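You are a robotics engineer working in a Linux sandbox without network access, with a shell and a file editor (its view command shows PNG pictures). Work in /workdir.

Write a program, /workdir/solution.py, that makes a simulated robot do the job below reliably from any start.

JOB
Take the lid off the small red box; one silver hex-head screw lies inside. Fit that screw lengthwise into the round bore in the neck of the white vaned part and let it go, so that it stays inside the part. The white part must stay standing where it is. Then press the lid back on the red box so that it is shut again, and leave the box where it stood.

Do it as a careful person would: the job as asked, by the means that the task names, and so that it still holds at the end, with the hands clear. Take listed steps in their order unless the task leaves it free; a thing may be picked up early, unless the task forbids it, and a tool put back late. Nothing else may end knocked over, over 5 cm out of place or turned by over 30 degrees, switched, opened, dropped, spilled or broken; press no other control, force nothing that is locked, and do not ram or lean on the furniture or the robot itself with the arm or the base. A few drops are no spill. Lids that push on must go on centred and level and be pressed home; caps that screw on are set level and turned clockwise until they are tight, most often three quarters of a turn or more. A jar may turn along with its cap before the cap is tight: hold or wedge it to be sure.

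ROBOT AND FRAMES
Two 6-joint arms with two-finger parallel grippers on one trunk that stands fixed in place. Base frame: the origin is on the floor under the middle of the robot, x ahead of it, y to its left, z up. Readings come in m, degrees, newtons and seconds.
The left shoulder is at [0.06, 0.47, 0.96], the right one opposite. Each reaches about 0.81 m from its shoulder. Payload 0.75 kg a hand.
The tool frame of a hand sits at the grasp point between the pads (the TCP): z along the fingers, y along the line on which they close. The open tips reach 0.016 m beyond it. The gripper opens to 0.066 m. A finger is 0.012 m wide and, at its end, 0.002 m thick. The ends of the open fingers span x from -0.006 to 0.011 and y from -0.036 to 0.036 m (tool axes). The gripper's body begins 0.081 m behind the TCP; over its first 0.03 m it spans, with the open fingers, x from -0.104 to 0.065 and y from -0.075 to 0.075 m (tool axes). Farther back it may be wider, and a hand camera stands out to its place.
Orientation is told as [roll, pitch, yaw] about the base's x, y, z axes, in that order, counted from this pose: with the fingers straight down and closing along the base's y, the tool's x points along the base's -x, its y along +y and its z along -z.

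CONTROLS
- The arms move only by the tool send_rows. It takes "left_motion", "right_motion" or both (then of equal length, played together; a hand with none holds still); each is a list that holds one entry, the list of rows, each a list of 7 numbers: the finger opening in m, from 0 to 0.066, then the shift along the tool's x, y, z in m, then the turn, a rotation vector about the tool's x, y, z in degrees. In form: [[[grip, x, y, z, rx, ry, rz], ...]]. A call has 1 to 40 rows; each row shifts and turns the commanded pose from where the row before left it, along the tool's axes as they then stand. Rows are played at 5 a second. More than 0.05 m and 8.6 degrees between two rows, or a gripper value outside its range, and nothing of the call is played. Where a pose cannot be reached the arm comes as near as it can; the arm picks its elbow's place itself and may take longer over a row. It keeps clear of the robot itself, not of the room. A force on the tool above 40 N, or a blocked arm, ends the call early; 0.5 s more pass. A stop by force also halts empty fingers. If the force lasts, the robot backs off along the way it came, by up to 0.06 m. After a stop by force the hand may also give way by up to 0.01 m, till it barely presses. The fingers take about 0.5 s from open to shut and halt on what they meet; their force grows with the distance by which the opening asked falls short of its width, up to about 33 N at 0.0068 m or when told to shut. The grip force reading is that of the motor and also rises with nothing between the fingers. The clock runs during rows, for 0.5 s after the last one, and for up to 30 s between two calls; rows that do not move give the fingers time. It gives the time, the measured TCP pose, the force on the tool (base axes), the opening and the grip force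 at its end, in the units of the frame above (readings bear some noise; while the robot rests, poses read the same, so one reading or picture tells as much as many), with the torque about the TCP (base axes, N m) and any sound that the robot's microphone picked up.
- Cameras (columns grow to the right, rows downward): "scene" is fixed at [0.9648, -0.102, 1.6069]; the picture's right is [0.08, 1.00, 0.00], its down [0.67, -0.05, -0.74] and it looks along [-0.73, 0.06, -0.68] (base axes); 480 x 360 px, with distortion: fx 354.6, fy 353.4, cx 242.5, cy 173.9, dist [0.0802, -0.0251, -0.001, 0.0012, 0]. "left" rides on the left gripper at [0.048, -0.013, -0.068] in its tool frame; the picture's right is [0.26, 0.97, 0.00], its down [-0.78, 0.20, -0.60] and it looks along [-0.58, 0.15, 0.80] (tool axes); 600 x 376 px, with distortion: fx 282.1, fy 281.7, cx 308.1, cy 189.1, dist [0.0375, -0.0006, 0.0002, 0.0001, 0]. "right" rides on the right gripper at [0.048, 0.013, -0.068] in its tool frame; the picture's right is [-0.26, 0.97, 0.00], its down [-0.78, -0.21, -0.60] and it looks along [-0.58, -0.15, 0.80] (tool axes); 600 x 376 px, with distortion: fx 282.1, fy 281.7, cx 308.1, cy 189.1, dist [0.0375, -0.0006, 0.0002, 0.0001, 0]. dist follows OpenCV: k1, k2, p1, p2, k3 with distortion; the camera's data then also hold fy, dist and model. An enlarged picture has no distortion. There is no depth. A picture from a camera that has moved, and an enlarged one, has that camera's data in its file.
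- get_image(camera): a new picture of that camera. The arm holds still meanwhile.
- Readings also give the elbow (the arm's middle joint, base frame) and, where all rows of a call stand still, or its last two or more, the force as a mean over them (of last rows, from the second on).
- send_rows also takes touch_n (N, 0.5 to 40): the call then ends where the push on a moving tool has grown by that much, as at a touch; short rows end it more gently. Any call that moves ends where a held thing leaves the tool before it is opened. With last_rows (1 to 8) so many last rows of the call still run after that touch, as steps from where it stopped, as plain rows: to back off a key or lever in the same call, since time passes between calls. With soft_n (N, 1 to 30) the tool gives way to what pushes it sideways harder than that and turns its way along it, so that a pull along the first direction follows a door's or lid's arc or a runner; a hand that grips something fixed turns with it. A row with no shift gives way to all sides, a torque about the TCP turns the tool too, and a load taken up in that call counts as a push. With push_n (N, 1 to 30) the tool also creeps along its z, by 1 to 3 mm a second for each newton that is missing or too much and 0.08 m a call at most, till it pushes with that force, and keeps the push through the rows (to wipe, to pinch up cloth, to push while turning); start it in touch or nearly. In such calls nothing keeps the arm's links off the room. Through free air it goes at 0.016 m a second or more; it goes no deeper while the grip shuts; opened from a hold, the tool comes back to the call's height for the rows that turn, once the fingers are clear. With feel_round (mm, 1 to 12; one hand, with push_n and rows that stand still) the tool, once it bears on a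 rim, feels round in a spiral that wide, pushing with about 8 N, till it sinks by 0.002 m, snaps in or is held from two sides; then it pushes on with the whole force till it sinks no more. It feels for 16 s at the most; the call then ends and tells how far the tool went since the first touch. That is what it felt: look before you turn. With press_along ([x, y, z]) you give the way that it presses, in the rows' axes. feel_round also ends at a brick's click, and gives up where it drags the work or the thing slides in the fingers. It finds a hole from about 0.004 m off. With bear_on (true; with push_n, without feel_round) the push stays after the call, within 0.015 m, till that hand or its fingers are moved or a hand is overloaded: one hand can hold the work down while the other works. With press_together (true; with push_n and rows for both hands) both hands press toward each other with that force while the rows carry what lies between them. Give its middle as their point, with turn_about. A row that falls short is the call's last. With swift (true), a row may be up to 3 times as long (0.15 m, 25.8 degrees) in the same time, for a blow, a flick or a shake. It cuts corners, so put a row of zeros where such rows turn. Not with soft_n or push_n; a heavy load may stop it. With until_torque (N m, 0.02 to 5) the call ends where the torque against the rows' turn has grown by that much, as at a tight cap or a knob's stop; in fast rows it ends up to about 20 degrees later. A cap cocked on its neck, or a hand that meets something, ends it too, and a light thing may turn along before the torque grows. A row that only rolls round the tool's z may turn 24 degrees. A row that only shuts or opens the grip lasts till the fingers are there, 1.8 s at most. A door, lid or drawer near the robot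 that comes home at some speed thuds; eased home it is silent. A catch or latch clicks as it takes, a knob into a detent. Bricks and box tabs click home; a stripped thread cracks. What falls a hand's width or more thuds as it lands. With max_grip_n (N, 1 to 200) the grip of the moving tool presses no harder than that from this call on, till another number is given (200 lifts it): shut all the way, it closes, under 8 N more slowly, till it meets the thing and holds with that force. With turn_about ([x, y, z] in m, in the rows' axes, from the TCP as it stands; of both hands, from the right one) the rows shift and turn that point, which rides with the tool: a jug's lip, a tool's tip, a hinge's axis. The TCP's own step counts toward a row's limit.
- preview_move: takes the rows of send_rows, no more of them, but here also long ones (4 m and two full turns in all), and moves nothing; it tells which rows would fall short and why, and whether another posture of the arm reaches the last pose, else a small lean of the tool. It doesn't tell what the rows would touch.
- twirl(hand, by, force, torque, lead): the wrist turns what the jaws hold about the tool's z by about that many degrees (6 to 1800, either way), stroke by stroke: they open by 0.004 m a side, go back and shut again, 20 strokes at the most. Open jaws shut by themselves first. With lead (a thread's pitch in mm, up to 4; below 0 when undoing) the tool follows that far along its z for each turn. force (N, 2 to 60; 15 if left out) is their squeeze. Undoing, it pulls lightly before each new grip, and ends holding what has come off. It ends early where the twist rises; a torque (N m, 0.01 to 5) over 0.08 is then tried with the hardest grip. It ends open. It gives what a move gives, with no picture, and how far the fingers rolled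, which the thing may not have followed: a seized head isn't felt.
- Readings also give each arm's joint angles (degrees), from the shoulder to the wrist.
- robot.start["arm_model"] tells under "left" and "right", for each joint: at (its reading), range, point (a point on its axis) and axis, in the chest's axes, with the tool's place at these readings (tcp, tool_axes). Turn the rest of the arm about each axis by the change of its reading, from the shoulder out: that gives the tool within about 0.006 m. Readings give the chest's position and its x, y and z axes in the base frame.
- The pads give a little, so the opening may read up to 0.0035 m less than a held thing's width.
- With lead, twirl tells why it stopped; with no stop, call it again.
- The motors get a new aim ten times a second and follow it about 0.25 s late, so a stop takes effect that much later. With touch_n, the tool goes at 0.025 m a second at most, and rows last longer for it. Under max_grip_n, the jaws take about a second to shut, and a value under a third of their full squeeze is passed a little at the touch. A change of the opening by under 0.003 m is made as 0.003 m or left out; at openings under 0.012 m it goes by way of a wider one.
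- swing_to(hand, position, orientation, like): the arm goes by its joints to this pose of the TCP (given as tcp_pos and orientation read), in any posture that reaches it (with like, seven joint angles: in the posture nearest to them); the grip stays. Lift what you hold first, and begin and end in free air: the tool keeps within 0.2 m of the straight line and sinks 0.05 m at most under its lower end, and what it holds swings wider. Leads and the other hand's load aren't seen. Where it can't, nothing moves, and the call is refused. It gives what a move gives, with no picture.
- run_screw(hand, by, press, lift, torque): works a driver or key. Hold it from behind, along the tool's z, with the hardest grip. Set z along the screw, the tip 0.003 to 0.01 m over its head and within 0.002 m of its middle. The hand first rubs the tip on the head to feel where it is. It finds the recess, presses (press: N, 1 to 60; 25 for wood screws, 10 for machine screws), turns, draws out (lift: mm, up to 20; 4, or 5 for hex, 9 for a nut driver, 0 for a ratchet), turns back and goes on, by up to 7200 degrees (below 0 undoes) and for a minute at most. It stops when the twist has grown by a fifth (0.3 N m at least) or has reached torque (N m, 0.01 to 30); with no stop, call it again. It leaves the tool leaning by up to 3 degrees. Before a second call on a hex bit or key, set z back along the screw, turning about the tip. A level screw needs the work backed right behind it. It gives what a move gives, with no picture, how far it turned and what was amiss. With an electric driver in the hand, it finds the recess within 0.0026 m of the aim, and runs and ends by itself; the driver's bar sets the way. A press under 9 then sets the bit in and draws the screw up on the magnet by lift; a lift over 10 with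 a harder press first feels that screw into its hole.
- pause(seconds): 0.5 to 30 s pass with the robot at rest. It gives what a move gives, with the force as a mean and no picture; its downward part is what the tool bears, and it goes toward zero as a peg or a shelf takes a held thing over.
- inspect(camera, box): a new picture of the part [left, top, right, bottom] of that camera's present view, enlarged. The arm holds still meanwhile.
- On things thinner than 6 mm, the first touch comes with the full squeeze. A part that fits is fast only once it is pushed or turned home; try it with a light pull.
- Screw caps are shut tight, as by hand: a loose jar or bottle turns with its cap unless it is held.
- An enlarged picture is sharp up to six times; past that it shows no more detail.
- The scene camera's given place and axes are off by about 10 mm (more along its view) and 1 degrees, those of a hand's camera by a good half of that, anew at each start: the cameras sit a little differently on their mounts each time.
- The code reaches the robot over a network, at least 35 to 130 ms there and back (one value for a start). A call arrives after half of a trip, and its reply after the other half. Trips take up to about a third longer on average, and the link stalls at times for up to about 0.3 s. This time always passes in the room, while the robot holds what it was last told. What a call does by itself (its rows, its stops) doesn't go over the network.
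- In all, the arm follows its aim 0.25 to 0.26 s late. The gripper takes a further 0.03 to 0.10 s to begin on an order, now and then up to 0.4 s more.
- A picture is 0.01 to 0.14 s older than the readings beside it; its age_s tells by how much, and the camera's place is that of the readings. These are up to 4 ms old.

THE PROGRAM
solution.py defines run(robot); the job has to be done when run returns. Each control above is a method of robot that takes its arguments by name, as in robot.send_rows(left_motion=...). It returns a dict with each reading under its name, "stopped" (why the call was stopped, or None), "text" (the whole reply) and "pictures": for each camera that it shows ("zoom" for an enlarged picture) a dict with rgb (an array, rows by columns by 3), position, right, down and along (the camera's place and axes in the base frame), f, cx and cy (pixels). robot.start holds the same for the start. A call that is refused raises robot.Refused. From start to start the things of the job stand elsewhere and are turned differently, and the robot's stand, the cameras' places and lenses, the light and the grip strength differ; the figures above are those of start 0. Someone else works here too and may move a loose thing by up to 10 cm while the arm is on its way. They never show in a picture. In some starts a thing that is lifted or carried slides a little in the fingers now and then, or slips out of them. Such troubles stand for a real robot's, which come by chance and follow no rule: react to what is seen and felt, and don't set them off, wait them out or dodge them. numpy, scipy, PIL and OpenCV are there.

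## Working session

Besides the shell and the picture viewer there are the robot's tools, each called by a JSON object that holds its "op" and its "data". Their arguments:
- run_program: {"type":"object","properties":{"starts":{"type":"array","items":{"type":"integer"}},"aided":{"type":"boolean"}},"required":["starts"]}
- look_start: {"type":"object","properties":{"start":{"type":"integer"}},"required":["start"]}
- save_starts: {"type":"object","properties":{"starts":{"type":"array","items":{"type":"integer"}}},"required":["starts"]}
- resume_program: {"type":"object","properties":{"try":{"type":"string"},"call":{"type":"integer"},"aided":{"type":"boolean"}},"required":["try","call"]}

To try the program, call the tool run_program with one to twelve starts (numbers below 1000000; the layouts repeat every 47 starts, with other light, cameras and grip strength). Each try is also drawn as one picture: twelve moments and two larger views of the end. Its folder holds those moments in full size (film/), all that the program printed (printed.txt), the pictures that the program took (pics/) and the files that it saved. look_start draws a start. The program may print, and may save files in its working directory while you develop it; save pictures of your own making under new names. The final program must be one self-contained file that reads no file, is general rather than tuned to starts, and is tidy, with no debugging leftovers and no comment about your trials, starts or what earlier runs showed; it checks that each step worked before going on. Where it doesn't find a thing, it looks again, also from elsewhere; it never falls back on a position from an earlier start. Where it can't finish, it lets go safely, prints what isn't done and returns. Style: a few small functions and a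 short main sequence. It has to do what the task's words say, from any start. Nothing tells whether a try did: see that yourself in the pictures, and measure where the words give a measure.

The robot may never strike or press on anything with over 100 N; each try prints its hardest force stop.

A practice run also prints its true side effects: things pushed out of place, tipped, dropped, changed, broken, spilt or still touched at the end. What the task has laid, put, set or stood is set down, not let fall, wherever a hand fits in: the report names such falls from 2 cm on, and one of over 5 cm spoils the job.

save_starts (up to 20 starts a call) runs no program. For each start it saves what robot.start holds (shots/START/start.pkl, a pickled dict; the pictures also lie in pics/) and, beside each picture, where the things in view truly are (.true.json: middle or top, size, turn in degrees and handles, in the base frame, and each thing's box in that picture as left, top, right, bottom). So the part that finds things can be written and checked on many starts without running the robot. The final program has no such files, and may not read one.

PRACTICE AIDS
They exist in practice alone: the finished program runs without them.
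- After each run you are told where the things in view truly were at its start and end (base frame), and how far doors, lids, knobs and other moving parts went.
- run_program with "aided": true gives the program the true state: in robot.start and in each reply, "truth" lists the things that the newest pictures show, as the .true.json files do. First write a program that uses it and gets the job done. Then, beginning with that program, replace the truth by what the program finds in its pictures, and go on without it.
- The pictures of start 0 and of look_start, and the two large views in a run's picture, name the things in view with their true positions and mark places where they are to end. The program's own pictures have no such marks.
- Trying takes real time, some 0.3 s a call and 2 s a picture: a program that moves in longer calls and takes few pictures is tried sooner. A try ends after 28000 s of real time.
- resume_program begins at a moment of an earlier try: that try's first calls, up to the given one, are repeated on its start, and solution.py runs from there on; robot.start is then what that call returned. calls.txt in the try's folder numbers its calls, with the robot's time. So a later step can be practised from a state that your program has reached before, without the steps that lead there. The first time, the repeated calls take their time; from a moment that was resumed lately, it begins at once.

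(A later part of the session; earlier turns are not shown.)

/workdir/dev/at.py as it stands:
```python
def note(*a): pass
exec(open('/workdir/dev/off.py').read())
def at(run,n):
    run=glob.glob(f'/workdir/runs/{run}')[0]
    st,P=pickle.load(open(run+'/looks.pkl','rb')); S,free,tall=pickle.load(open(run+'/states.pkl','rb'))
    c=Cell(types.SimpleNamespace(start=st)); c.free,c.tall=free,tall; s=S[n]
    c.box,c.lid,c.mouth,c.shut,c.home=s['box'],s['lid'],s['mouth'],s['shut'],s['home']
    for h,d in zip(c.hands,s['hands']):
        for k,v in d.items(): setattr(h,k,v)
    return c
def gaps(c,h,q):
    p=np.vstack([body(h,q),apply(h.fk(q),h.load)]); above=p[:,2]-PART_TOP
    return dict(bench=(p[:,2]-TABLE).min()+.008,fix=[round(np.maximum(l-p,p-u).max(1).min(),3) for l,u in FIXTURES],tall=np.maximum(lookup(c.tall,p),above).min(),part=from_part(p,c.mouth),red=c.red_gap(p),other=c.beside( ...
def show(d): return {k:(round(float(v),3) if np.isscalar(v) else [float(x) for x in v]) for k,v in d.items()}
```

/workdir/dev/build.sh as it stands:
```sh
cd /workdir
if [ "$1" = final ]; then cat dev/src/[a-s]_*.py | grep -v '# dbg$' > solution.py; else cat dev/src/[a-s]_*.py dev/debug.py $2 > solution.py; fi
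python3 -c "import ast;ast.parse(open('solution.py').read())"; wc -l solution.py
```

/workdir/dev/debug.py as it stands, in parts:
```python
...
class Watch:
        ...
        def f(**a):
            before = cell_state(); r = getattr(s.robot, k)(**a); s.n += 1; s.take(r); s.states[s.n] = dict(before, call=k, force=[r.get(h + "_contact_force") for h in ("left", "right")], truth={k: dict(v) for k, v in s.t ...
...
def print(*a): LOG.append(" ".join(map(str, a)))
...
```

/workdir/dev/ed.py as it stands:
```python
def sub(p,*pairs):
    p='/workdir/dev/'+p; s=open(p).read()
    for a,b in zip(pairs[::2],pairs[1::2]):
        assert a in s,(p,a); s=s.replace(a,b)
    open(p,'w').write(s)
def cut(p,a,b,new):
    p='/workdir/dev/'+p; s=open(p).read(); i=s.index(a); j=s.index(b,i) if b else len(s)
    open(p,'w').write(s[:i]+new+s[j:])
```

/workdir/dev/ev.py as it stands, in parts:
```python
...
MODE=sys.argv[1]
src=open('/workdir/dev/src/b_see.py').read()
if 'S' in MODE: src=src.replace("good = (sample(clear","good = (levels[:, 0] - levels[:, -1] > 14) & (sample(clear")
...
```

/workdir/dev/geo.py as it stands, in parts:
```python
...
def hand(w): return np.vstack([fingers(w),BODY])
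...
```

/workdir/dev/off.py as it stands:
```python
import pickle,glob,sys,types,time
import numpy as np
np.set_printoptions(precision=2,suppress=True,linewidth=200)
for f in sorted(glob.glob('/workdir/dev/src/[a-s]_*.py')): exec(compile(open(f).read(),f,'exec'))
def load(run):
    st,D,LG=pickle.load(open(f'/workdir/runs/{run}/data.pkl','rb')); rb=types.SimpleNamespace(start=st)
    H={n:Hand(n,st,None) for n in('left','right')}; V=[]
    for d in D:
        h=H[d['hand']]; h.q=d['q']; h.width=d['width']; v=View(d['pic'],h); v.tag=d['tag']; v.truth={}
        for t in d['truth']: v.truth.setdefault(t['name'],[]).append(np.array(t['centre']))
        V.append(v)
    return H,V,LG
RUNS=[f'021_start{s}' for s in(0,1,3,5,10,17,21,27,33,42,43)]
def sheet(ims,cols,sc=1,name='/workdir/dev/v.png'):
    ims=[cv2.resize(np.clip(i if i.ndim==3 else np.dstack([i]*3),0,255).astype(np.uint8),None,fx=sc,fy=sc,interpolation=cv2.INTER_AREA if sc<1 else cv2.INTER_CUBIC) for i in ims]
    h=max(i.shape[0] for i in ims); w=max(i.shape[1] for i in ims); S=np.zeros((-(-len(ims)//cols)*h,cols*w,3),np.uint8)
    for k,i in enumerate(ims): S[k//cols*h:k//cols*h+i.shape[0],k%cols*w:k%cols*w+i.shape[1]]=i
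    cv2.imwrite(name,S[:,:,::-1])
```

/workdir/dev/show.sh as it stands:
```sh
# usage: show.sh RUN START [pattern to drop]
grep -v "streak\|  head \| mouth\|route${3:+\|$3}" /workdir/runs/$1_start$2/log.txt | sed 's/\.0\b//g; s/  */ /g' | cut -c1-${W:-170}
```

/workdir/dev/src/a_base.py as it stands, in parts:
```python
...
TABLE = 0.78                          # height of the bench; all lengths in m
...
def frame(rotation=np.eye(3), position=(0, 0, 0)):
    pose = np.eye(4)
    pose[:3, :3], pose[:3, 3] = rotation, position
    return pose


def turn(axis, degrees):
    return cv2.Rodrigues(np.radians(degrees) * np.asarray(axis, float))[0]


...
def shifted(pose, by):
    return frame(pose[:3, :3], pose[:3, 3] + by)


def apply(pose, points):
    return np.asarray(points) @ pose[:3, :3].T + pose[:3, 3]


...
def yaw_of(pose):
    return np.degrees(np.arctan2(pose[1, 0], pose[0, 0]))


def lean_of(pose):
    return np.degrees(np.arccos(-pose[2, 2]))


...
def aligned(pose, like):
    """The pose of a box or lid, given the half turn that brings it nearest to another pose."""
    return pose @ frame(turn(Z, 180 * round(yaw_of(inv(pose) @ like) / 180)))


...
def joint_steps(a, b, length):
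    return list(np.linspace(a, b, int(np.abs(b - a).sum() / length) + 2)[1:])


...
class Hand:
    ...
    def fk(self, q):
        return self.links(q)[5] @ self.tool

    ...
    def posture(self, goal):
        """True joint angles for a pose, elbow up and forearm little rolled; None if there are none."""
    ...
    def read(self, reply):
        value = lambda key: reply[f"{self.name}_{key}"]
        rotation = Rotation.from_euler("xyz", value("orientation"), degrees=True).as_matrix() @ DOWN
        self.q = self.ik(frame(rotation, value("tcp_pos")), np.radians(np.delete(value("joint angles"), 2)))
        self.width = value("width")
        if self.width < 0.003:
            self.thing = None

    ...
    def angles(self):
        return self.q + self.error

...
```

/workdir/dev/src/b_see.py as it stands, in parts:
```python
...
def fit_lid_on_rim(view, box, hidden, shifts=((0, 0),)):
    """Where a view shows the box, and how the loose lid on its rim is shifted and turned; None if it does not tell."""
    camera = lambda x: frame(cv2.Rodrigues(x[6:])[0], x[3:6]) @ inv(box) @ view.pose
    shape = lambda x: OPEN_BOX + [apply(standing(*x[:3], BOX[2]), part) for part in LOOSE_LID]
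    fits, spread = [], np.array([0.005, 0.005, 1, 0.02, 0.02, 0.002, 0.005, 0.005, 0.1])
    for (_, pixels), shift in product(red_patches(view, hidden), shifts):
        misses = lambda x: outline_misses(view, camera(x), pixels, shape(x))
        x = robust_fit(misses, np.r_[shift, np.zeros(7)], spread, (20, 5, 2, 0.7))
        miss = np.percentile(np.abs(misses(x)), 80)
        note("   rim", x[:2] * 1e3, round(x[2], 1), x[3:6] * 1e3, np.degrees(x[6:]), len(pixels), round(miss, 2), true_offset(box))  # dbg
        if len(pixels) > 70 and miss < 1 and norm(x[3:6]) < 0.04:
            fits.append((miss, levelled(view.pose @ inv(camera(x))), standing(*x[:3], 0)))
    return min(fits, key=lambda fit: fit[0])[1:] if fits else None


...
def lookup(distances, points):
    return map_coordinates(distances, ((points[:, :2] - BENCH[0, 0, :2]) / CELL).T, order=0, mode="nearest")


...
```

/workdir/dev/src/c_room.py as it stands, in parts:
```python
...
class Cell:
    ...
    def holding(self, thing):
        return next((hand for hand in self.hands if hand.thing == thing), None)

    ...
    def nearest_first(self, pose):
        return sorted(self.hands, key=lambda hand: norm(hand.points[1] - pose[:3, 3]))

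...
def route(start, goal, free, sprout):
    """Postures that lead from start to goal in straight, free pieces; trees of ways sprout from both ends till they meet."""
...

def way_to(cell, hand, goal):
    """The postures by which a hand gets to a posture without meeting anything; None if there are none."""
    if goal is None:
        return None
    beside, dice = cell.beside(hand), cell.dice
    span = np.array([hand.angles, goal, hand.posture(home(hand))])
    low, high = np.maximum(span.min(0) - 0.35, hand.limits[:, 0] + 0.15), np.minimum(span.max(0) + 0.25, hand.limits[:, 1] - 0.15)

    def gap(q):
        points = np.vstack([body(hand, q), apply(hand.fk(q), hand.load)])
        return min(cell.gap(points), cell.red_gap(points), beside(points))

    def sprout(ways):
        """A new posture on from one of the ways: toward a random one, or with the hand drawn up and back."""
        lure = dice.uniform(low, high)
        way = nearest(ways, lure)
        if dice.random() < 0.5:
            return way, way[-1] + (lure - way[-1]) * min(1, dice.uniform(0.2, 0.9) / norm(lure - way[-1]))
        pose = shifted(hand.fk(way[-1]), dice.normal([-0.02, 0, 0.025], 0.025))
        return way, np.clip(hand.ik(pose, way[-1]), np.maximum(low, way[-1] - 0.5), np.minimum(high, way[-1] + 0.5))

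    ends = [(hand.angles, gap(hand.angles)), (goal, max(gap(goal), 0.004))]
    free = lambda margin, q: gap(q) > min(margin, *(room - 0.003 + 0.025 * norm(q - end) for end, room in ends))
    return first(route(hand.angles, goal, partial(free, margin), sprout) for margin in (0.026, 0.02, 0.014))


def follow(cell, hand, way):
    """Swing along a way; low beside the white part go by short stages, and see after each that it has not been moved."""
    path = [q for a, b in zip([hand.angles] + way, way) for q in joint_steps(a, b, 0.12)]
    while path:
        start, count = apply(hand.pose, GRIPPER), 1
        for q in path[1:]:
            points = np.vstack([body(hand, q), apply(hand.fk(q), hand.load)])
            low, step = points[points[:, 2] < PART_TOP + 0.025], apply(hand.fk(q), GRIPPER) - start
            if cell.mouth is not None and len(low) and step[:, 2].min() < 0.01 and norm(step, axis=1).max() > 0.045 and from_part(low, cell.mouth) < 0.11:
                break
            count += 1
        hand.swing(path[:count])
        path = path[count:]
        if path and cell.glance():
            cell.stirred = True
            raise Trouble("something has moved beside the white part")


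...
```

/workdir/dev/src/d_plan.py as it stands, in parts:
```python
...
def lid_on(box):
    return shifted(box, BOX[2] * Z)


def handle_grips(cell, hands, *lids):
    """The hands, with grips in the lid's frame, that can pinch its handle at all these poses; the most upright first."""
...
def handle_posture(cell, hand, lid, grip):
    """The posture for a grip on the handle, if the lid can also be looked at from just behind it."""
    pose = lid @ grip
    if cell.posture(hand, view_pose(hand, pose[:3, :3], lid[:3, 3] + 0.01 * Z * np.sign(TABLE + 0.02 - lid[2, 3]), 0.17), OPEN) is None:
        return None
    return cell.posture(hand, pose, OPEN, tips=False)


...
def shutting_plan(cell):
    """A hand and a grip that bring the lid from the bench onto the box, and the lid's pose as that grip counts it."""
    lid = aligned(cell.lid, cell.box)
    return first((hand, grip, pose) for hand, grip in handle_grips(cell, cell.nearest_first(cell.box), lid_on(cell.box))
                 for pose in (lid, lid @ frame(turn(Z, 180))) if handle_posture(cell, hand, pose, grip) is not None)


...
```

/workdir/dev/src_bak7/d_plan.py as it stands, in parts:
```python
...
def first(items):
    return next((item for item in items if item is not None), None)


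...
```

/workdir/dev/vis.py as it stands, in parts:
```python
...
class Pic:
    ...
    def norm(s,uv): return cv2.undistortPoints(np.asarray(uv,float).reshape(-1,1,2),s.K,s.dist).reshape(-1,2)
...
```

```bash
cd /workdir && for f in $(grep -l "left the tool" runs/1[0-3]*/log.txt runs/09*/log.txt 2>/dev/null); do echo "== $f"; grep -B4 -m3 "TEXT.*left the tool" $f | grep -v "TEXT.*heard\|streak\|mouth\|glance" | sed 's/  */ /g' | cut -c1-100; grep -c "Not done" $f; done 2>&1 | grep -v "^--" | head -150; ls runs | grep -c "^1[0-3]"
```

```text
== runs/123_start124/log.txt
138 route right 2
140 located box right [3.2 1.1] 0.1 [ 0. 0.3 0.1 -0.4 -0.2 -0.1] ('off', array([ 0.4, -5.2]))
147 at screw right -0.019153775564385266 0.14 [-0.8 -2.5 -0.4] B(443.0 -105.0 803.0 y-65 t0) L(360.0
149 gripped screw 0.0085 B(443.0 -105.0 802.0 y-65 t0) L(360.0 -206.0 790.0 y-68 t0) S(454.0 -87.0 7
 TEXT 150 stopped in row 7 (right hand): the held thing left the tool; the commanded pose is now the
0
== runs/125_start139/log.txt
127 route right 2
130 located box right [ 1.8 -0.5] 0.0 [0. 0.1 0.1 0.1 0.1 0. ] ('off', array([ 3.1, -3.6]))
137 at screw right -0.013212167151935844 0.14 [ 0.8 -1.3 0.1] B(439.0 -216.0 802.0 y-70 t0) L(355.0 
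139 gripped screw 0.0085 B(440.0 -216.0 802.0 y-70 t0) L(355.0 -310.0 790.0 y-70 t0) S(436.0 -204.0 
 TEXT 140 stopped in row 5 (right hand): the held thing left the tool; the commanded pose is now the
0
== runs/125_start141/log.txt
 91 route left 2
 93 located box left [ 0.9 -1.2] -0.7 [-0. 0.1 0. 0.7 -0.1 -0. ] ('off', array([-5.7, -3.2]))
100 at screw left -0.019153775564385266 0.14 [ 0.6 -1.1 1.1] B(435.0 82.0 802.0 y-90 t0) L(510.0 221
102 gripped screw 0.0086 B(435.0 82.0 802.0 y-90 t0) L(510.0 221.0 790.0 y-121 t0) S(435.0 96.0 793.
 TEXT 103 stopped in row 6 (left hand): the held thing left the tool; the commanded pose is now the 
0
== runs/126_start140/log.txt
165 located box right [2.4 3. ] 0.3 [-0. 0. 0. -0. 0. -0.] ('off', array([-9.6, -0.3]))
172 at screw right -0.013212167151935844 0.14 [ 0.6 0.2 -0.1] B(424.0 -104.0 802.0 y-70 t0) L(324.0 
174 gripped screw 0.0085 B(424.0 -104.0 802.0 y-70 t0) L(324.0 -142.0 790.0 y-71 t0) S(420.0 -88.0 7
 TEXT 175 stopped in row 6 (right hand): the held thing left the tool; the commanded pose is now the
0
== runs/126_start144/log.txt
112 route right 2
115 located box right [4.8 1.1] 0.3 [ 0. 0.2 -0. -0. -0.4 -0. ] ('off', array([-0.5, 6.3]))
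122 at screw right -0.013212167151935844 0.14 [0.2 0.3 0.2] B(434.0 -231.0 802.0 y-92 t0) L(540.0 -2
124 gripped screw 0.0084 B(434.0 -231.0 802.0 y-92 t0) L(540.0 -291.0 790.0 y-95 t0) S(435.0 -216.0 
 TEXT 125 stopped in row 7 (right hand): the held thing left the tool; the commanded pose is now the
0
== runs/127_start161/log.txt
119 screw True [ 1.3 15.5] -2.9 B(328.0 -165.0 802.0 y-89 t0) L(454.0 -255.0 790.0 y-89 t0) S(328.0 
122 located box right [ 2.3 -1.5] 0.7 [ 0. -0. 0.1 -0.2 0.2 -0. ] ('off', array([ 0.3, -4.7]))
129 at screw right -0.013212167151935844 0.14 [-0.6 -1. -1.2] B(328.0 -166.0 802.0 y-89 t0) L(454.0 
131 gripped screw 0.0085 B(327.0 -166.0 802.0 y-89 t0) L(454.0 -255.0 790.0 y-89 t0) S(328.0 -150.0 
 TEXT 132 stopped in row 6 (right hand): the held thing left the tool; the commanded pose is now the
0
== runs/128_start115/log.txt
129 screw True [ 0.9 14.3] -1.9 B(384.0 -56.0 802.0 y-89 t0) L(382.0 -211.0 790.0 y-90 t0) S(384.0 -
132 located box left [4.2 0.7] -0.3 [ 0.1 0.1 -0. -0.2 -0.2 -0.1] ('off', array([ 0.1, -2.9]))
139 at screw left -0.015540867563370465 -0.28 [ 0.4 1. -0.4] B(384.0 -56.0 802.0 y-89 t0) L(382.0 -2
141 gripped screw 0.0084 B(384.0 -56.0 802.0 y-89 t0) L(382.0 -211.0 790.0 y-90 t0) S(386.0 -40.0 79
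 TEXT 143 stopped in row 5 (left hand): the held thing left the tool; the commanded pose is now the 
1
== runs/128_start150/log.txt
165 located box right [8.6 0.2] 0.4 [ 0.1 0.1 0.1 -0.1 0.1 -0. ] ('off', array([1.1, 0.1]))
172 at screw right -0.013212167151935844 0.14 [0.3 0.6 0.6] B(461.0 -104.0 802.0 y-66 t0) L(599.0 -1
174 gripped screw 0.0084 B(461.0 -104.0 802.0 y-66 t0) L(599.0 -159.0 790.0 y-70 t0) S(456.0 -88.0 7
 TEXT 175 stopped in row 5 (right hand): the held thing left the tool; the commanded pose is now the
0
== runs/129_start115/log.txt
250 route right 2
253 located box right [-3. 1.3] -0.5 [-0. -0. -0.1 -0.7 -0.2 -0.1] ('off', array([ 1.3, -3.7]))
260 at screw right [ 3.4 -16.8 18.3] [-21.6 -7.9 -52.1] [1.1 0.9 1.8] B(414.0 -35.0 802.0 y-76 t0) L
262 gripped screw 0.0084 B(416.0 -38.0 802.0 y-75 t0) L(313.0 -92.0 790.0 y-70 t0) S(411.0 -1.0 793.
 TEXT 263 stopped in row 5 (right hand): the held thing left the tool; the commanded pose is now the
2
== runs/129_start166/log.txt
185 located box right [-0.4 -2.2] 0.1 [ 0. 0.1 0.2 -0. 0.8 -0. ] ('off', array([-4.2, -6.1]))
192 at screw right [ -1.3 -13.2 17.9] [ 8.1 7.9 -55.9] [1.5 1.3 1.3] B(356.0 -212.0 802.0 y-88 t0) L
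194 gripped screw 0.0083 B(359.0 -212.0 802.0 y-87 t0) L(474.0 -288.0 790.0 y-90 t0) S(369.0 -193.0 
 TEXT 195 stopped in row 5 (right hand): the held thing left the tool; the commanded pose is now the
219 located box right [-0.8 -1.1] -0.5 [ 0. 0.2 0.2 -0.1 0.5 -0. ] ('off', array([-3.4, -4.9]))
226 at screw right [ -1.3 -13.2 17.9] [ 8.1 7.9 -55.9] [1.4 1.2 0.8] B(360.0 -211.0 802.0 y-87 t0) L
228 gripped screw 0.0083 B(365.0 -211.0 802.0 y-87 t0) L(474.0 -288.0 790.0 y-90 t0) S(373.0 -193.0 
 TEXT 229 stopped in row 5 (right hand): the held thing left the tool; the commanded pose is now the
380 at screw right [ 3.6 -12.2 17.7] [-25.6 7.9 -50.3] [0.2 1.3 1.2] B(362.0 -219.0 802.0 y-83 t0) L
382 gripped screw 0.0085 B(362.0 -219.0 802.0 y-83 t0) L(474.0 -288.0 790.0 y-90 t0) S(338.0 -204.0 
383 done take B(362.0 -219.0 802.0 y-83 t0) L(474.0 -288.0 790.0 y-90 t0) S(339.0 -204.0 854.0 y-95 
383 DROP [-20.9 -5.6] -5
 TEXT 384 stopped in row 3 (right hand): the held thing left the tool; the commanded pose is now the
1
== runs/129_start170/log.txt
273 located box right [-0.4 0.1] -0.2 [-0. 0.1 0.2 -0. 0.3 -0. ] ('off', array([-2.1, -2.8]))
280 at screw right [ -2.5 -12. 17.9] [ 17. 0. -54.4] [-1.5 -0.3 0.1] B(451.0 -59.0 802.0 y-76 t0) L(
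282 gripped screw 0.0159 B(450.0 -59.0 802.0 y-76 t0) L(439.0 -225.0 790.0 y-72 t0) S(457.0 -41.0 79
 TEXT 283 stopped in row 7 (right hand): the held thing left the tool; the commanded pose is now the
304 located box right [5. 7.4] -0.3 [-0. 0.4 -0. -0.3 -1.2 0.1] ('off', array([3.6, 3.8]))
311 at screw right [ 3.1 -13.2 18.3] [-19.9 7.9 -52.8] [-1.1 -0.1 0.7] B(452.0 -58.0 802.0 y-77 t0) 
313 gripped screw 0.0085 B(452.0 -58.0 802.0 y-77 t0) L(439.0 -225.0 790.0 y-72 t0) S(472.0 -44.0 79
 TEXT 314 stopped in row 5 (right hand): the held thing left the tool; the commanded pose is now the
370 located box right [0.7 3.8] -0.3 [-0. 0.3 -0. 0. -0.4 -0.2] ('off', array([0.8, 1.1]))
377 at screw right [ -0. -15.7 17.5] [ 0. 23.2 -52.1] [2.2 0.5 1.5] B(447.0 -62.0 802.0 y-69 t0) L(4
379 gripped screw 0.0182 B(447.0 -62.0 802.0 y-69 t0) L(439.0 -225.0 790.0 y-72 t0) S(429.0 -50.0 79
 TEXT 380 stopped in row 6 (right hand): the held thing left the tool; the commanded pose is now the
0
== runs/130_start168/log.txt
307 route right 2
309 located box right [1.3 0.5] 0.1 [ 0. -0.1 0.2 -0.1 0.6 -0.1] ('off', array([-1.3, -1.9]))
316 at screw right [ -3.4 -18. 18.1] [ 22.7 0. -52.3] [-0.7 -0.1 0.8] B(531.0 -97.0 802.0 y-61 t0) L
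318 gripped screw 0.0086 B(530.0 -97.0 802.0 y-61 t0) L(431.0 -158.0 790.0 y-69 t0) S(547.0 -79.0 79
 TEXT 319 stopped in row 5 (right hand): the held thing left the tool; the commanded pose is now the
329 route right 2
331 located box right [1.3 0.7] -0.0 [ 0. -0.1 0.2 -0. 0.5 -0.1] ('off', array([-0.8, -2.1]))
338 at screw right [ -3.1 -18. 18. ] [ 20.8 0. -53.1] [-0.3 0.6 1.1] B(535.0 -94.0 802.0 y-64 t0) L(
340 gripped screw 0.0086 B(541.0 -89.0 802.0 y-68 t0) L(431.0 -158.0 790.0 y-69 t0) S(553.0 -80.0 79
 TEXT 341 stopped in row 5 (right hand): the held thing left the tool; the commanded pose is now the
0
== runs/132_start175/log.txt
182 route right 2
185 located box right [0.7 0.4] 0.3 [-0. 0. 0. -0.3 -0. -0. ] ('off', array([ 7.1, -0.7]))
190 at screw right [ 0. -13.2 17.3] [ -0. 7.9 -56.4] [0.3 0.1 0.3] B(438.0 -147.0 802.0 y-67 t0) L(3
192 gripped screw 0.0085 B(439.0 -146.0 802.0 y-67 t0) L(360.0 -245.0 790.0 y-67 t0) S(434.0 -134.0 
 TEXT 194 stopped in row 5 (right hand): the held thing left the tool; the commanded pose is now the
201 route right 2
204 located box right [4.9 2.4] -0.6 [ 0. 0. -0.1 -0.4 -0.4 0.1] ('off', array([10.5, 1.3]))
210 at screw right [ 0. -1.8 17.3] [ -0. -7.9 -56.4] [-0.1 0.2 -0.5] B(436.0 -148.0 802.0 y-68 t0) L
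212 gripped screw 0.0086 B(436.0 -148.0 802.0 y-68 t0) L(360.0 -245.0 790.0 y-67 t0) S(437.0 -162.0 
 TEXT 213 stopped in row 5 (right hand): the held thing left the tool; the commanded pose is now the
0
== runs/135_start194/log.txt
156 located box right [ 3.1 -0.3] 0.2 [ 0. -0.1 0.1 -0.3 0.4 0. ] ('off', array([-1.1, -0.6]))
163 at screw right [ -0.1 -13.2 17.4] [ 0.6 7.9 -56.4] [-0.2 -0.5 -0.5] B(443.0 -35.0 802.0 y-68 t0)
165 gripped screw 0.0084 B(442.0 -35.0 802.0 y-68 t0) L(361.0 -130.0 790.0 y-71 t0) S(434.0 -19.0 79
 TEXT 166 stopped in row 7 (right hand): the held thing left the tool; the commanded pose is now the
0
== runs/135_start198/log.txt
204 located lid left [-1.1 -2.2] 0.9 [-0. -0.2 0. -0.6 0.4 -0. ] ('off', array([3.5, 5.4]))
209 gripped lid 0.0488 B(374.0 6.0 802.0 y-92 t0) L(331.0 159.0 790.0 y-87 t0) S~(452.0 149.0 834.0 
210 route left 3
 TEXT 211 stopped in row 40 (left hand): the held thing left the tool; the commanded pose is now the
1
171
```

```bash
cd /workdir && cat > dev/t_exp.py <<'E'
exec(open('/workdir/dev/at.py').read())
import re
np.set_printoptions(precision=3,suppress=True,linewidth=200)
def along(h,way): return [q for a,b in zip([h.angles]+way,way) for q in joint_steps(a,b,0.12)]
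def stats(c,h,way):
    p=np.array([(h.fk(q)@h.hold)[:3,3] for q in along(h,way)]); f=lookup(c.free,p)
    return (p[:,2]-TABLE+3*np.maximum(0.06-f,0)).sum(),len(p),p[:,2].max()-TABLE,f.min(),(f<0.03).sum()
for run in sorted(glob.glob('/workdir/runs/13[45]_*')):
    name=run.split('/')[-1]; L=open(run+'/log.txt').read().splitlines()
    i=[k for k,l in enumerate(L) if ' shutting ' in l][0]
    n=int([l for l in L[i:] if 'gripped lid' in l][0].split()[0])+2
    c=at(name,n); h=c.holding('lid')
    goal = lid_on(c.box) @ inv(h.hold); ray = apply(goal, h.camera[:3, 3]) - lid_on(c.box)[:3, 3]
    g=h.posture(shifted(goal, 0.045 * ray / norm(ray))); t=time.time()
    S=np.array([stats(c,h,way_to(c,h,g)) for _ in range(6)])
    print(name,'roll',round(np.degrees(g[5]-h.angles[5])),'mean',S.mean(0),'best',S[S[:,0].argmin()],round(time.time()-t,1))
E
python3 dev/t_exp.py
```

```text
134_start176 roll 7 mean [ 2.793 22.5    0.124  0.028  2.167] best [ 1.485 19.     0.088  0.06   0.   ] 0.4
134_start177 roll 9 mean [ 2.561 21.     0.142  0.05   0.833] best [ 1.365 18.     0.085  0.04   0.   ] 0.4
134_start178 roll -4 mean [ 3.433 24.     0.2    0.058  0.167] best [ 1.487 19.     0.102  0.075  0.   ] 0.4
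134_start179 roll 20 mean [ 0.742 10.     0.085  0.1    0.   ] best [0.663 9.    0.085 0.1   0.   ] 2.4
134_start180 roll -9 mean [ 2.75  26.5    0.143  0.063  0.   ] best [ 1.568 20.     0.108  0.06   0.   ] 0.7
134_start181 roll -3 mean [ 2.962 22.333  0.167  0.066  0.667] best [ 0.873 12.     0.082  0.09   0.   ] 0.5
134_start182 roll 17 mean [18.595 60.833  0.376  0.    37.5  ] best [16.721 63.     0.228  0.    41.   ] 13.0
134_start183 roll -83 mean [ 3.805 30.667  0.176  0.083  0.   ] best [ 2.115 28.     0.088  0.082  0.   ] 1.3
134_start184 roll 80 mean [ 3.272 28.833  0.157  0.074  0.   ] best [ 2.308 27.     0.095  0.075  0.   ] 1.1
134_start185 roll 15 mean [ 2.649 20.5    0.167  0.088  0.   ] best [ 1.024 14.     0.085  0.091  0.   ] 0.4
134_start186 roll -19 mean [ 2.109 18.     0.172  0.089  0.   ] best [ 1.606 18.     0.108  0.09   0.   ] 11.7
134_start187 roll -12 mean [ 1.718 21.167  0.103  0.066  0.   ] best [ 1.409 18.     0.086  0.081  0.   ] 0.5
135_start188 roll -10 mean [ 1.155 14.5    0.1    0.076  0.   ] best [ 0.648 10.     0.083  0.096  0.   ] 0.5
135_start189 roll 13 mean [ 2.391 23.167  0.144  0.072  0.333] best [ 1.382 18.     0.086  0.095  0.   ] 0.5
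135_start190 roll 75 mean [ 4.152 31.333  0.154  0.037  3.333] best [ 1.754 23.     0.085  0.065  0.   ] 0.4
135_start191 roll 6 mean [ 3.41  21.5    0.213  0.037  0.833] best [ 0.964 14.     0.084  0.045  0.   ] 0.4
135_start192 roll -3 mean [ 3.721 25.167  0.208  0.065  0.5  ] best [ 1.348 18.     0.085  0.115  0.   ] 0.5
135_start193 roll 48 mean [ 2.458 22.     0.125  0.046  0.333] best [ 1.073 14.     0.089  0.071  0.   ] 1.1
135_start194 roll 3 mean [ 1.905 20.333  0.126  0.041  0.333] best [ 1.315 18.     0.086  0.04   0.   ] 0.4
135_start195 roll -74 mean [ 2.921 27.667  0.119  0.037  1.333] best [ 1.781 22.     0.084  0.045  0.   ] 0.7
135_start196 roll 15 mean [ 3.654 23.667  0.243  0.057  0.   ] best [ 1.268 17.     0.085  0.08   0.   ] 0.5
135_start197 roll -47 mean [ 4.237 25.667  0.217  0.031  2.5  ] best [ 1.991 21.     0.081  0.02   1.   ] 0.4
135_start198 roll 185 mean [ 8.594 50.5    0.153  0.013 12.167] best [ 4.926 48.     0.118  0.045  0.   ] 1.2
135_start199 roll 2 mean [ 2.948 21.     0.175  0.057  0.5  ] best [ 1.047 14.     0.085  0.085  0.   ] 0.3
```

```bash
cd /workdir && python3 - <<'E'
exec(open('/workdir/dev/ed.py').read())
sub('src/c_room.py','''def way_to(cell, hand, goal):
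    """The postures by which a hand gets to a posture without meeting anything; None if there are none."""
''','''def stages(hand, way):
    return [q for a, b in zip([hand.angles] + way, way) for q in joint_steps(a, b, 0.12)]


def exposure(cell, hand, way):
    """How far and how high a way carries the hand's load; it counts more where no bare bench is under it."""
    places = np.array([(hand.fk(q) @ hand.hold)[:3, 3] for q in stages(hand, way)])
    return (places[:, 2] - TABLE + 3 * np.maximum(0.06 - lookup(cell.free, places), 0)).sum()


def way_to(cell, hand, goal):
    """The postures by which a hand gets to a posture without meeting anything; None if there are none."""
''','''    return first(route(hand.angles, goal, partial(free, margin), sprout) for margin in (0.026, 0.02, 0.014))
''','''    for margin in 0.026, 0.02, 0.014:
        ways = list(takewhile(bool, (route(hand.angles, goal, partial(free, margin), sprout) for _ in range(8 if hand.thing else 1))))
        if ways:
            return min(ways, key=partial(exposure, cell, hand)) if hand.thing else ways[0]
    return None
''','''    path = [q for a, b in zip([hand.angles] + way, way) for q in joint_steps(a, b, 0.12)]
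''','''    path = stages(hand, way)
''')
sub('src/d_plan.py','''    lid = aligned(cell.lid, cell.box)
    return first((hand, grip, pose) for hand, grip in handle_grips(cell, cell.nearest_first(cell.box), lid_on(cell.box))
                 for pose in (lid, lid @ frame(turn(Z, 180))) if handle_posture(cell, hand, pose, grip) is not None)
''','''    grips, lid = list(handle_grips(cell, cell.nearest_first(cell.box), lid_on(cell.box))), aligned(cell.lid, cell.box)
    choices = sorted(product(grips, (0, 180)), key=lambda choice: round(lean_of(choice[0][1]) + choice[1] / 10))
    plans = ((hand, grip, lid @ frame(turn(Z, twist))) for (hand, grip), twist in choices)
    return first((hand, grip, pose) for hand, grip, pose in plans if handle_posture(cell, hand, pose, grip) is not None)
''')
sub('src/b_see.py','miss < 1 and norm(x[3:6]) < 0.04:','miss < 1 and norm(x[3:5]) < 0.04 and abs(x[5]) < 0.007:')
E
W=170 bash dev/show.sh 134 182 | grep -v "pry\|draw" | head -50
cat > dev/t_sh.py <<'E'
exec(open('/workdir/dev/at.py').read())
np.set_printoptions(precision=3,suppress=True,linewidth=200)
for run in sorted(glob.glob('/workdir/runs/13[45]_*'))+sorted(glob.glob('/workdir/runs/12[67]_*')):
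    name=run.split('/')[-1]; L=open(run+'/log.txt').read().splitlines()
    l=[l for l in L if ' shutting ' in l][0]; n=int(l.split()[0])
    c=at(name,n); t=time.time(); r=shutting_plan(c)
    if r: h,g,p=r; print(name,l,'->',h.name,round(lean_of(g),1),'turn',round(yaw_of(inv(c.box)@p)),'roll',round(np.degrees(h.posture(p@g)[5]-h.posture(lid_on(c.box)@g)[5])),(p-c.box)[:2,3],round(time.time()-t,1))
    else: print(name,l,None)
E
python3 dev/t_sh.py
```

```text
 44 calibrated 7 0.85 [-2.6 -0.2 0.3 6.4 0.5 5. ] [ 0.2 0.4 -0.2 -1.6 -0.4 4.2]
 44 done survey B(430 52 802 y-90 t0) L~(430 52 835 y-90 t0) W(353 188 860 y97 t0)
 44 plan left [ 34.8 46.2 90.5 -79. -52.3 135.7] 70 0
 56 located box left [-2. -0.2] -0 [-0. -0.3 -0.1 0.3 0. 0. ] ('off', array([ 3.2, -1.9]))
 62 gripped lid 0.049 B(430 52 803 y-90 t0) L(430 52 835 y-90 t0) W(353 188 860 y97 t0)
 65 located box right [2.7 3.3] 0.4 [ 0. 0.4 -0.2 0.1 -0.3 -0.9] ('off', array([5.9, 0.4]))
 TEXT 73 heard: pop
 77 settled [1.3 0.4 9.2] B(434 65 802 y-91 t0) L(432 53 845 y-90 t0) W(353 
 78 lifted B(434 65 802 y-91 t0) L(430 54 871 y-90 t0) W(353 188 860 y97 t0)
 84 glance 6 t0) W(353 188 860 y97 t0)
 97 laid lid [ 40. 160.] B(434 65 802 y-91 t0) L(475 221 790 y-90 t0) S(434 78 793 y-90 t0) W(353 188 860 y97 t0)
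100 done take_lid_off B(434 65 802 y-91 t0) L(475 221 790 y-90 t0) S(434 78 793 y-90 t0) W(353 188 860 y97 t0)
105 screw True [-0.4 13.5] 0.4 B(434 65 802 y-91 t0) L(475 221 790 y-90 t0) S(434 78 793 y-90 t0) W(353 188 860 y97 t0)
119 located box left [7.6 1.1] -0.3 [ 0.1 -0. -0.3 -0.8 -1.2 -0. ] ('off', array([11.6, -3.4]))
126 at screw left [ 0. -12. 17.] [ -0.3 0. -57. ] [ 0.6 1.3 -0.9] B(436 66 802 y-91 t0) L(475 221 790 y-90 t0) S(436 78 793 y-90 t0) W(353 188 860 y97 t0)
128 gripped screw 0.0085 B(436 65 802 y-91 t0) L(475 221 790 y-90 t0) S(437 78 793 y-91 t0) W(353 188 860 y97 t0)
138 glance 4 t67) W(353 188 860 y97 t0)
144 over bore B(436 65 802 y-91 t0) L(475 221 790 y-90 t0) S(355 188 983 y-161 t92) W(353 188 860 y97 t0)
146 in bore 0.0085 [-0.1 1. -0.6] B(436 65 802 y-91 t0) L(475 221 790 y-90 t0) S(356 189 951 y-160 t92) W(353 188 860 y97 t0)
148 released 0.0265 B(436 65 802 y-91 t0) L(475 221 790 y-90 t0) S(350 189 835 y-169 t92) W(353 188 860 y97 t0)
149 released 0 B(436 65 802 y-91 t0) L(475 221 790 y-90 t0) S(350 191 834 y145 t94) W(353 188 860 y97 t0)
159 clutter [2, 0, 0, 0]
159 done fit_screw B(436 65 802 y-91 t0) L(475 221 790 y-90 t0) S~(350 191 834 y145 t94) W(353 188 860 y97 t0)
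161 shutting left 0
173 located box left [-9.4 2.6] -0 [-0.1 -0.1 0. 0.6 0.2 0. ] ('off', array([ 0.2, -0.8]))
185 located lid left [-0.1 -2. ] 0.4 [-0. -0.2 -0.1 0.5 0. 0. ] ('off', array([ 0.3, -2.2]))
192 gripped lid 0.049 B(436 65 802 y-91 t0) L(479 221 790 y-90 t0) S~(350 191 834 y145 t94) W(353 188 860 y97 t0)
196 held lid [ 4. 0.1 -4.3] [0.2 1.4 0.2] [0.1 0.1 0.2]
199 landed [ 1.8 1.1 -1.8] B(436 66 802 y-91 t0) L(436 67 836 y-92 t1) S~(350 1
 TEXT 200 heard: snap
200 pressed 14 [ 1.2 1.2 -2.8] B(436 66 802 y-91 t0) L(436 67 835 y-92 t0) S~(350 1
203 done put_lid_on B(436 67 802 y-91 t0) L(436 67 835 y-92 t0) S~(350 191 834 y145 t94) W(353 188 860 y97 t0)
214 located box left [ 1.8 -0.5] -0.3 [ 0. -0.3 -0.2 0.4 -0.1 0. ] ('off', array([ 2. , -3.3]))
215 carry left [ -4.8 -13.6] 1
229 located box left [0.1 0.3] -0 [ 0. -0.3 -0.2 0.4 -0. 0. ] ('off', array([ 2.1, -3. ]))
236 gripped lid 0.049 B(434 66 803 y-91 t0) L(434 66 836 y-92 t0) S~(350 191 834 y145 t94) W(353 188 860 y97 t0)
251 located box left [-1. 2.9] -0.4 [ 0. -0.2 -0.2 0.3 -0.1 0. ] ('off', array([ 3.2, -3. ]))
252 done put_box_back B(429 56 802 y-90 t0) L~(429 56 835 y-91 t0) S~(350 191 834 y145 t94) W(353 188 860 y97 t0)
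254 done clear_hands B(429 56 802 y-90 t0) L~(429 56 835 y-91 t0) S~(350 191 834 y145 t94) W(353 188 860 y97 t0)
cpu 17 sim 476.4 calls 254
134_start176 152 shutting right 0 -> right 0.0 turn -1 roll -4 [-0.105 -0.139] 0.0
134_start177 172 shutting right 0 -> right 0.0 turn 3 roll -6 [-0.089 -0.103] 0.0
134_start178 172 shutting right 0 -> right 0.0 turn -3 roll 5 [-0.092 -0.076] 0.0
134_start179 129 shutting left 0 -> left 0.0 turn 1 roll -18 [0.111 0.119] 0.0
134_start180 253 shutting right 0 -> right 0.0 turn -1 roll 7 [-0.108 -0.038] 0.0
134_start181 229 shutting right 12 -> right 12.0 turn -5 roll 2 [-0.088 -0.076] 0.0
134_start182 161 shutting left 0 -> left 0.0 turn 1 roll -14 [0.03  0.159] 0.0
134_start183 202 shutting right 12 -> right 12.0 turn 88 roll -90 [ 0.129 -0.08 ] 0.0
134_start184 191 shutting right 0 -> right 0.0 turn 61 roll -78 [ 0.134 -0.079] 0.0
134_start185 182 shutting right 0 -> right 0.0 turn -3 roll -12 [ 0.115 -0.052] 0.1
134_start186 175 shutting right 0 -> right 0.0 turn -31 roll 20 [ 0.112 -0.05 ] 0.0
134_start187 180 shutting right 0 -> right 0.0 turn -3 roll 10 [-0.102 -0.033] 0.0
135_start188 137 shutting left 0 -> left 0.0 turn 30 roll 12 [0.076 0.145] 0.0
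135_start189 171 shutting right 0 -> right 0.0 turn -3 roll -11 [-0.033 -0.158] 0.0
135_start190 144 shutting left 0 -> left 0.0 turn -89 roll -71 [-0.094 -0.144] 0.0
135_start191 173 shutting right 0 -> right 0.0 turn -2 roll -4 [0.114 0.003] 0.1
135_start192 155 shutting right 0 -> right 0.0 turn -15 roll 2 [-0.011 -0.161] 0.0
135_start193 143 shutting left 0 -> left 0.0 turn -29 roll -46 [0.074 0.133] 0.0
135_start194 224 shutting right 0 -> right 0.0 turn -4 roll 3 [-0.084 -0.096] 0.0
135_start195 190 shutting right 0 -> right 0.0 turn -60 roll 77 [-0.046  0.147] 0.1
135_start196 141 shutting right 0 -> right 0.0 turn -2 roll -13 [-0.008 -0.152] 0.0
135_start197 229 shutting right 12 -> right 12.0 turn -27 roll 49 [-0.105  0.126] 0.0
135_start198 176 shutting left 0 -> left 0.0 turn 1 roll -6 [-0.049  0.158] 0.1
135_start199 151 shutting right 0 -> right 0.0 turn 2 roll -1 [-0.089 -0.076] 0.0
126_start137 202 shutting right 0 -> right 0.0 turn 1 roll -10 [-0.043 -0.101] 0.0
126_start140 232 shutting right 0 -> right 0.0 turn 0 roll 7 [-0.102 -0.04 ] 0.0
126_start142 149 shutting right 0 -> right 0.0 turn -2 roll -13 [-0.006 -0.154] 0.0
126_start143 139 shutting left 0 -> left 0.0 turn 0 roll 18 [-0.109 -0.139] 0.0
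126_start144 187 shutting right 0 -> right 0.0 turn -2 roll -10 [ 0.103 -0.06 ] 0.1
126_start145 159 shutting right 0 -> right 0.0 turn -2 roll -8 [-0.024 -0.147] 0.0
126_start146 136 shutting left 0 -> left 0.0 turn -1 roll 17 [-0.091 -0.16 ] 0.0
126_start147 200 shutting right 0 -> right 0.0 turn -4 roll 4 [-0.086 -0.099] 0.0
126_start148 177 shutting right 12 -> right 12.0 turn -89 roll 81 [-0.046 -0.136] 0.0
126_start149 131 shutting right 0 -> right 0.0 turn 1 roll -16 [-0.008 -0.16 ] 0.0
127_start150 197 shutting right 12 -> right 12.0 turn -3 roll -11 [ 0.133 -0.04 ] 0.0
127_start151 174 shutting left 12 -> left 12.0 turn -29 roll -41 [-0.027  0.176] 0.1
127_start152 153 shutting right 0 -> right 0.0 turn -1 roll -3 [-0.065 -0.101] 0.0
127_start153 315 shutting right 0 -> right 0.0 turn 0 roll -3 [-0.081 -0.081] 0.0
127_start154 142 shutting right 0 -> right 0.0 turn 0 roll -16 [-0.006 -0.156] 0.0
127_start155 160 shutting left 12 -> left 12.0 turn 1 roll 12 [-0.107  0.14 ] 0.0
127_start156 218 shutting right 0 -> right 0.0 turn 1 roll -4 [-0.069 -0.098] 0.0
127_start161 177 shutting right 0 -> right 0.0 turn -1 roll -19 [ 0.118 -0.093] 0.1
127_start164 152 shutting right 0 -> right 0.0 turn 1 roll -15 [ 0.058 -0.13 ] 0.1
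127_start165 142 shutting left 12 -> left 12.0 turn 1 roll -17 [0.129 0.117] 0.0
```

```bash
cd /workdir && bash dev/build.sh
```

```text
1751 solution.py
```

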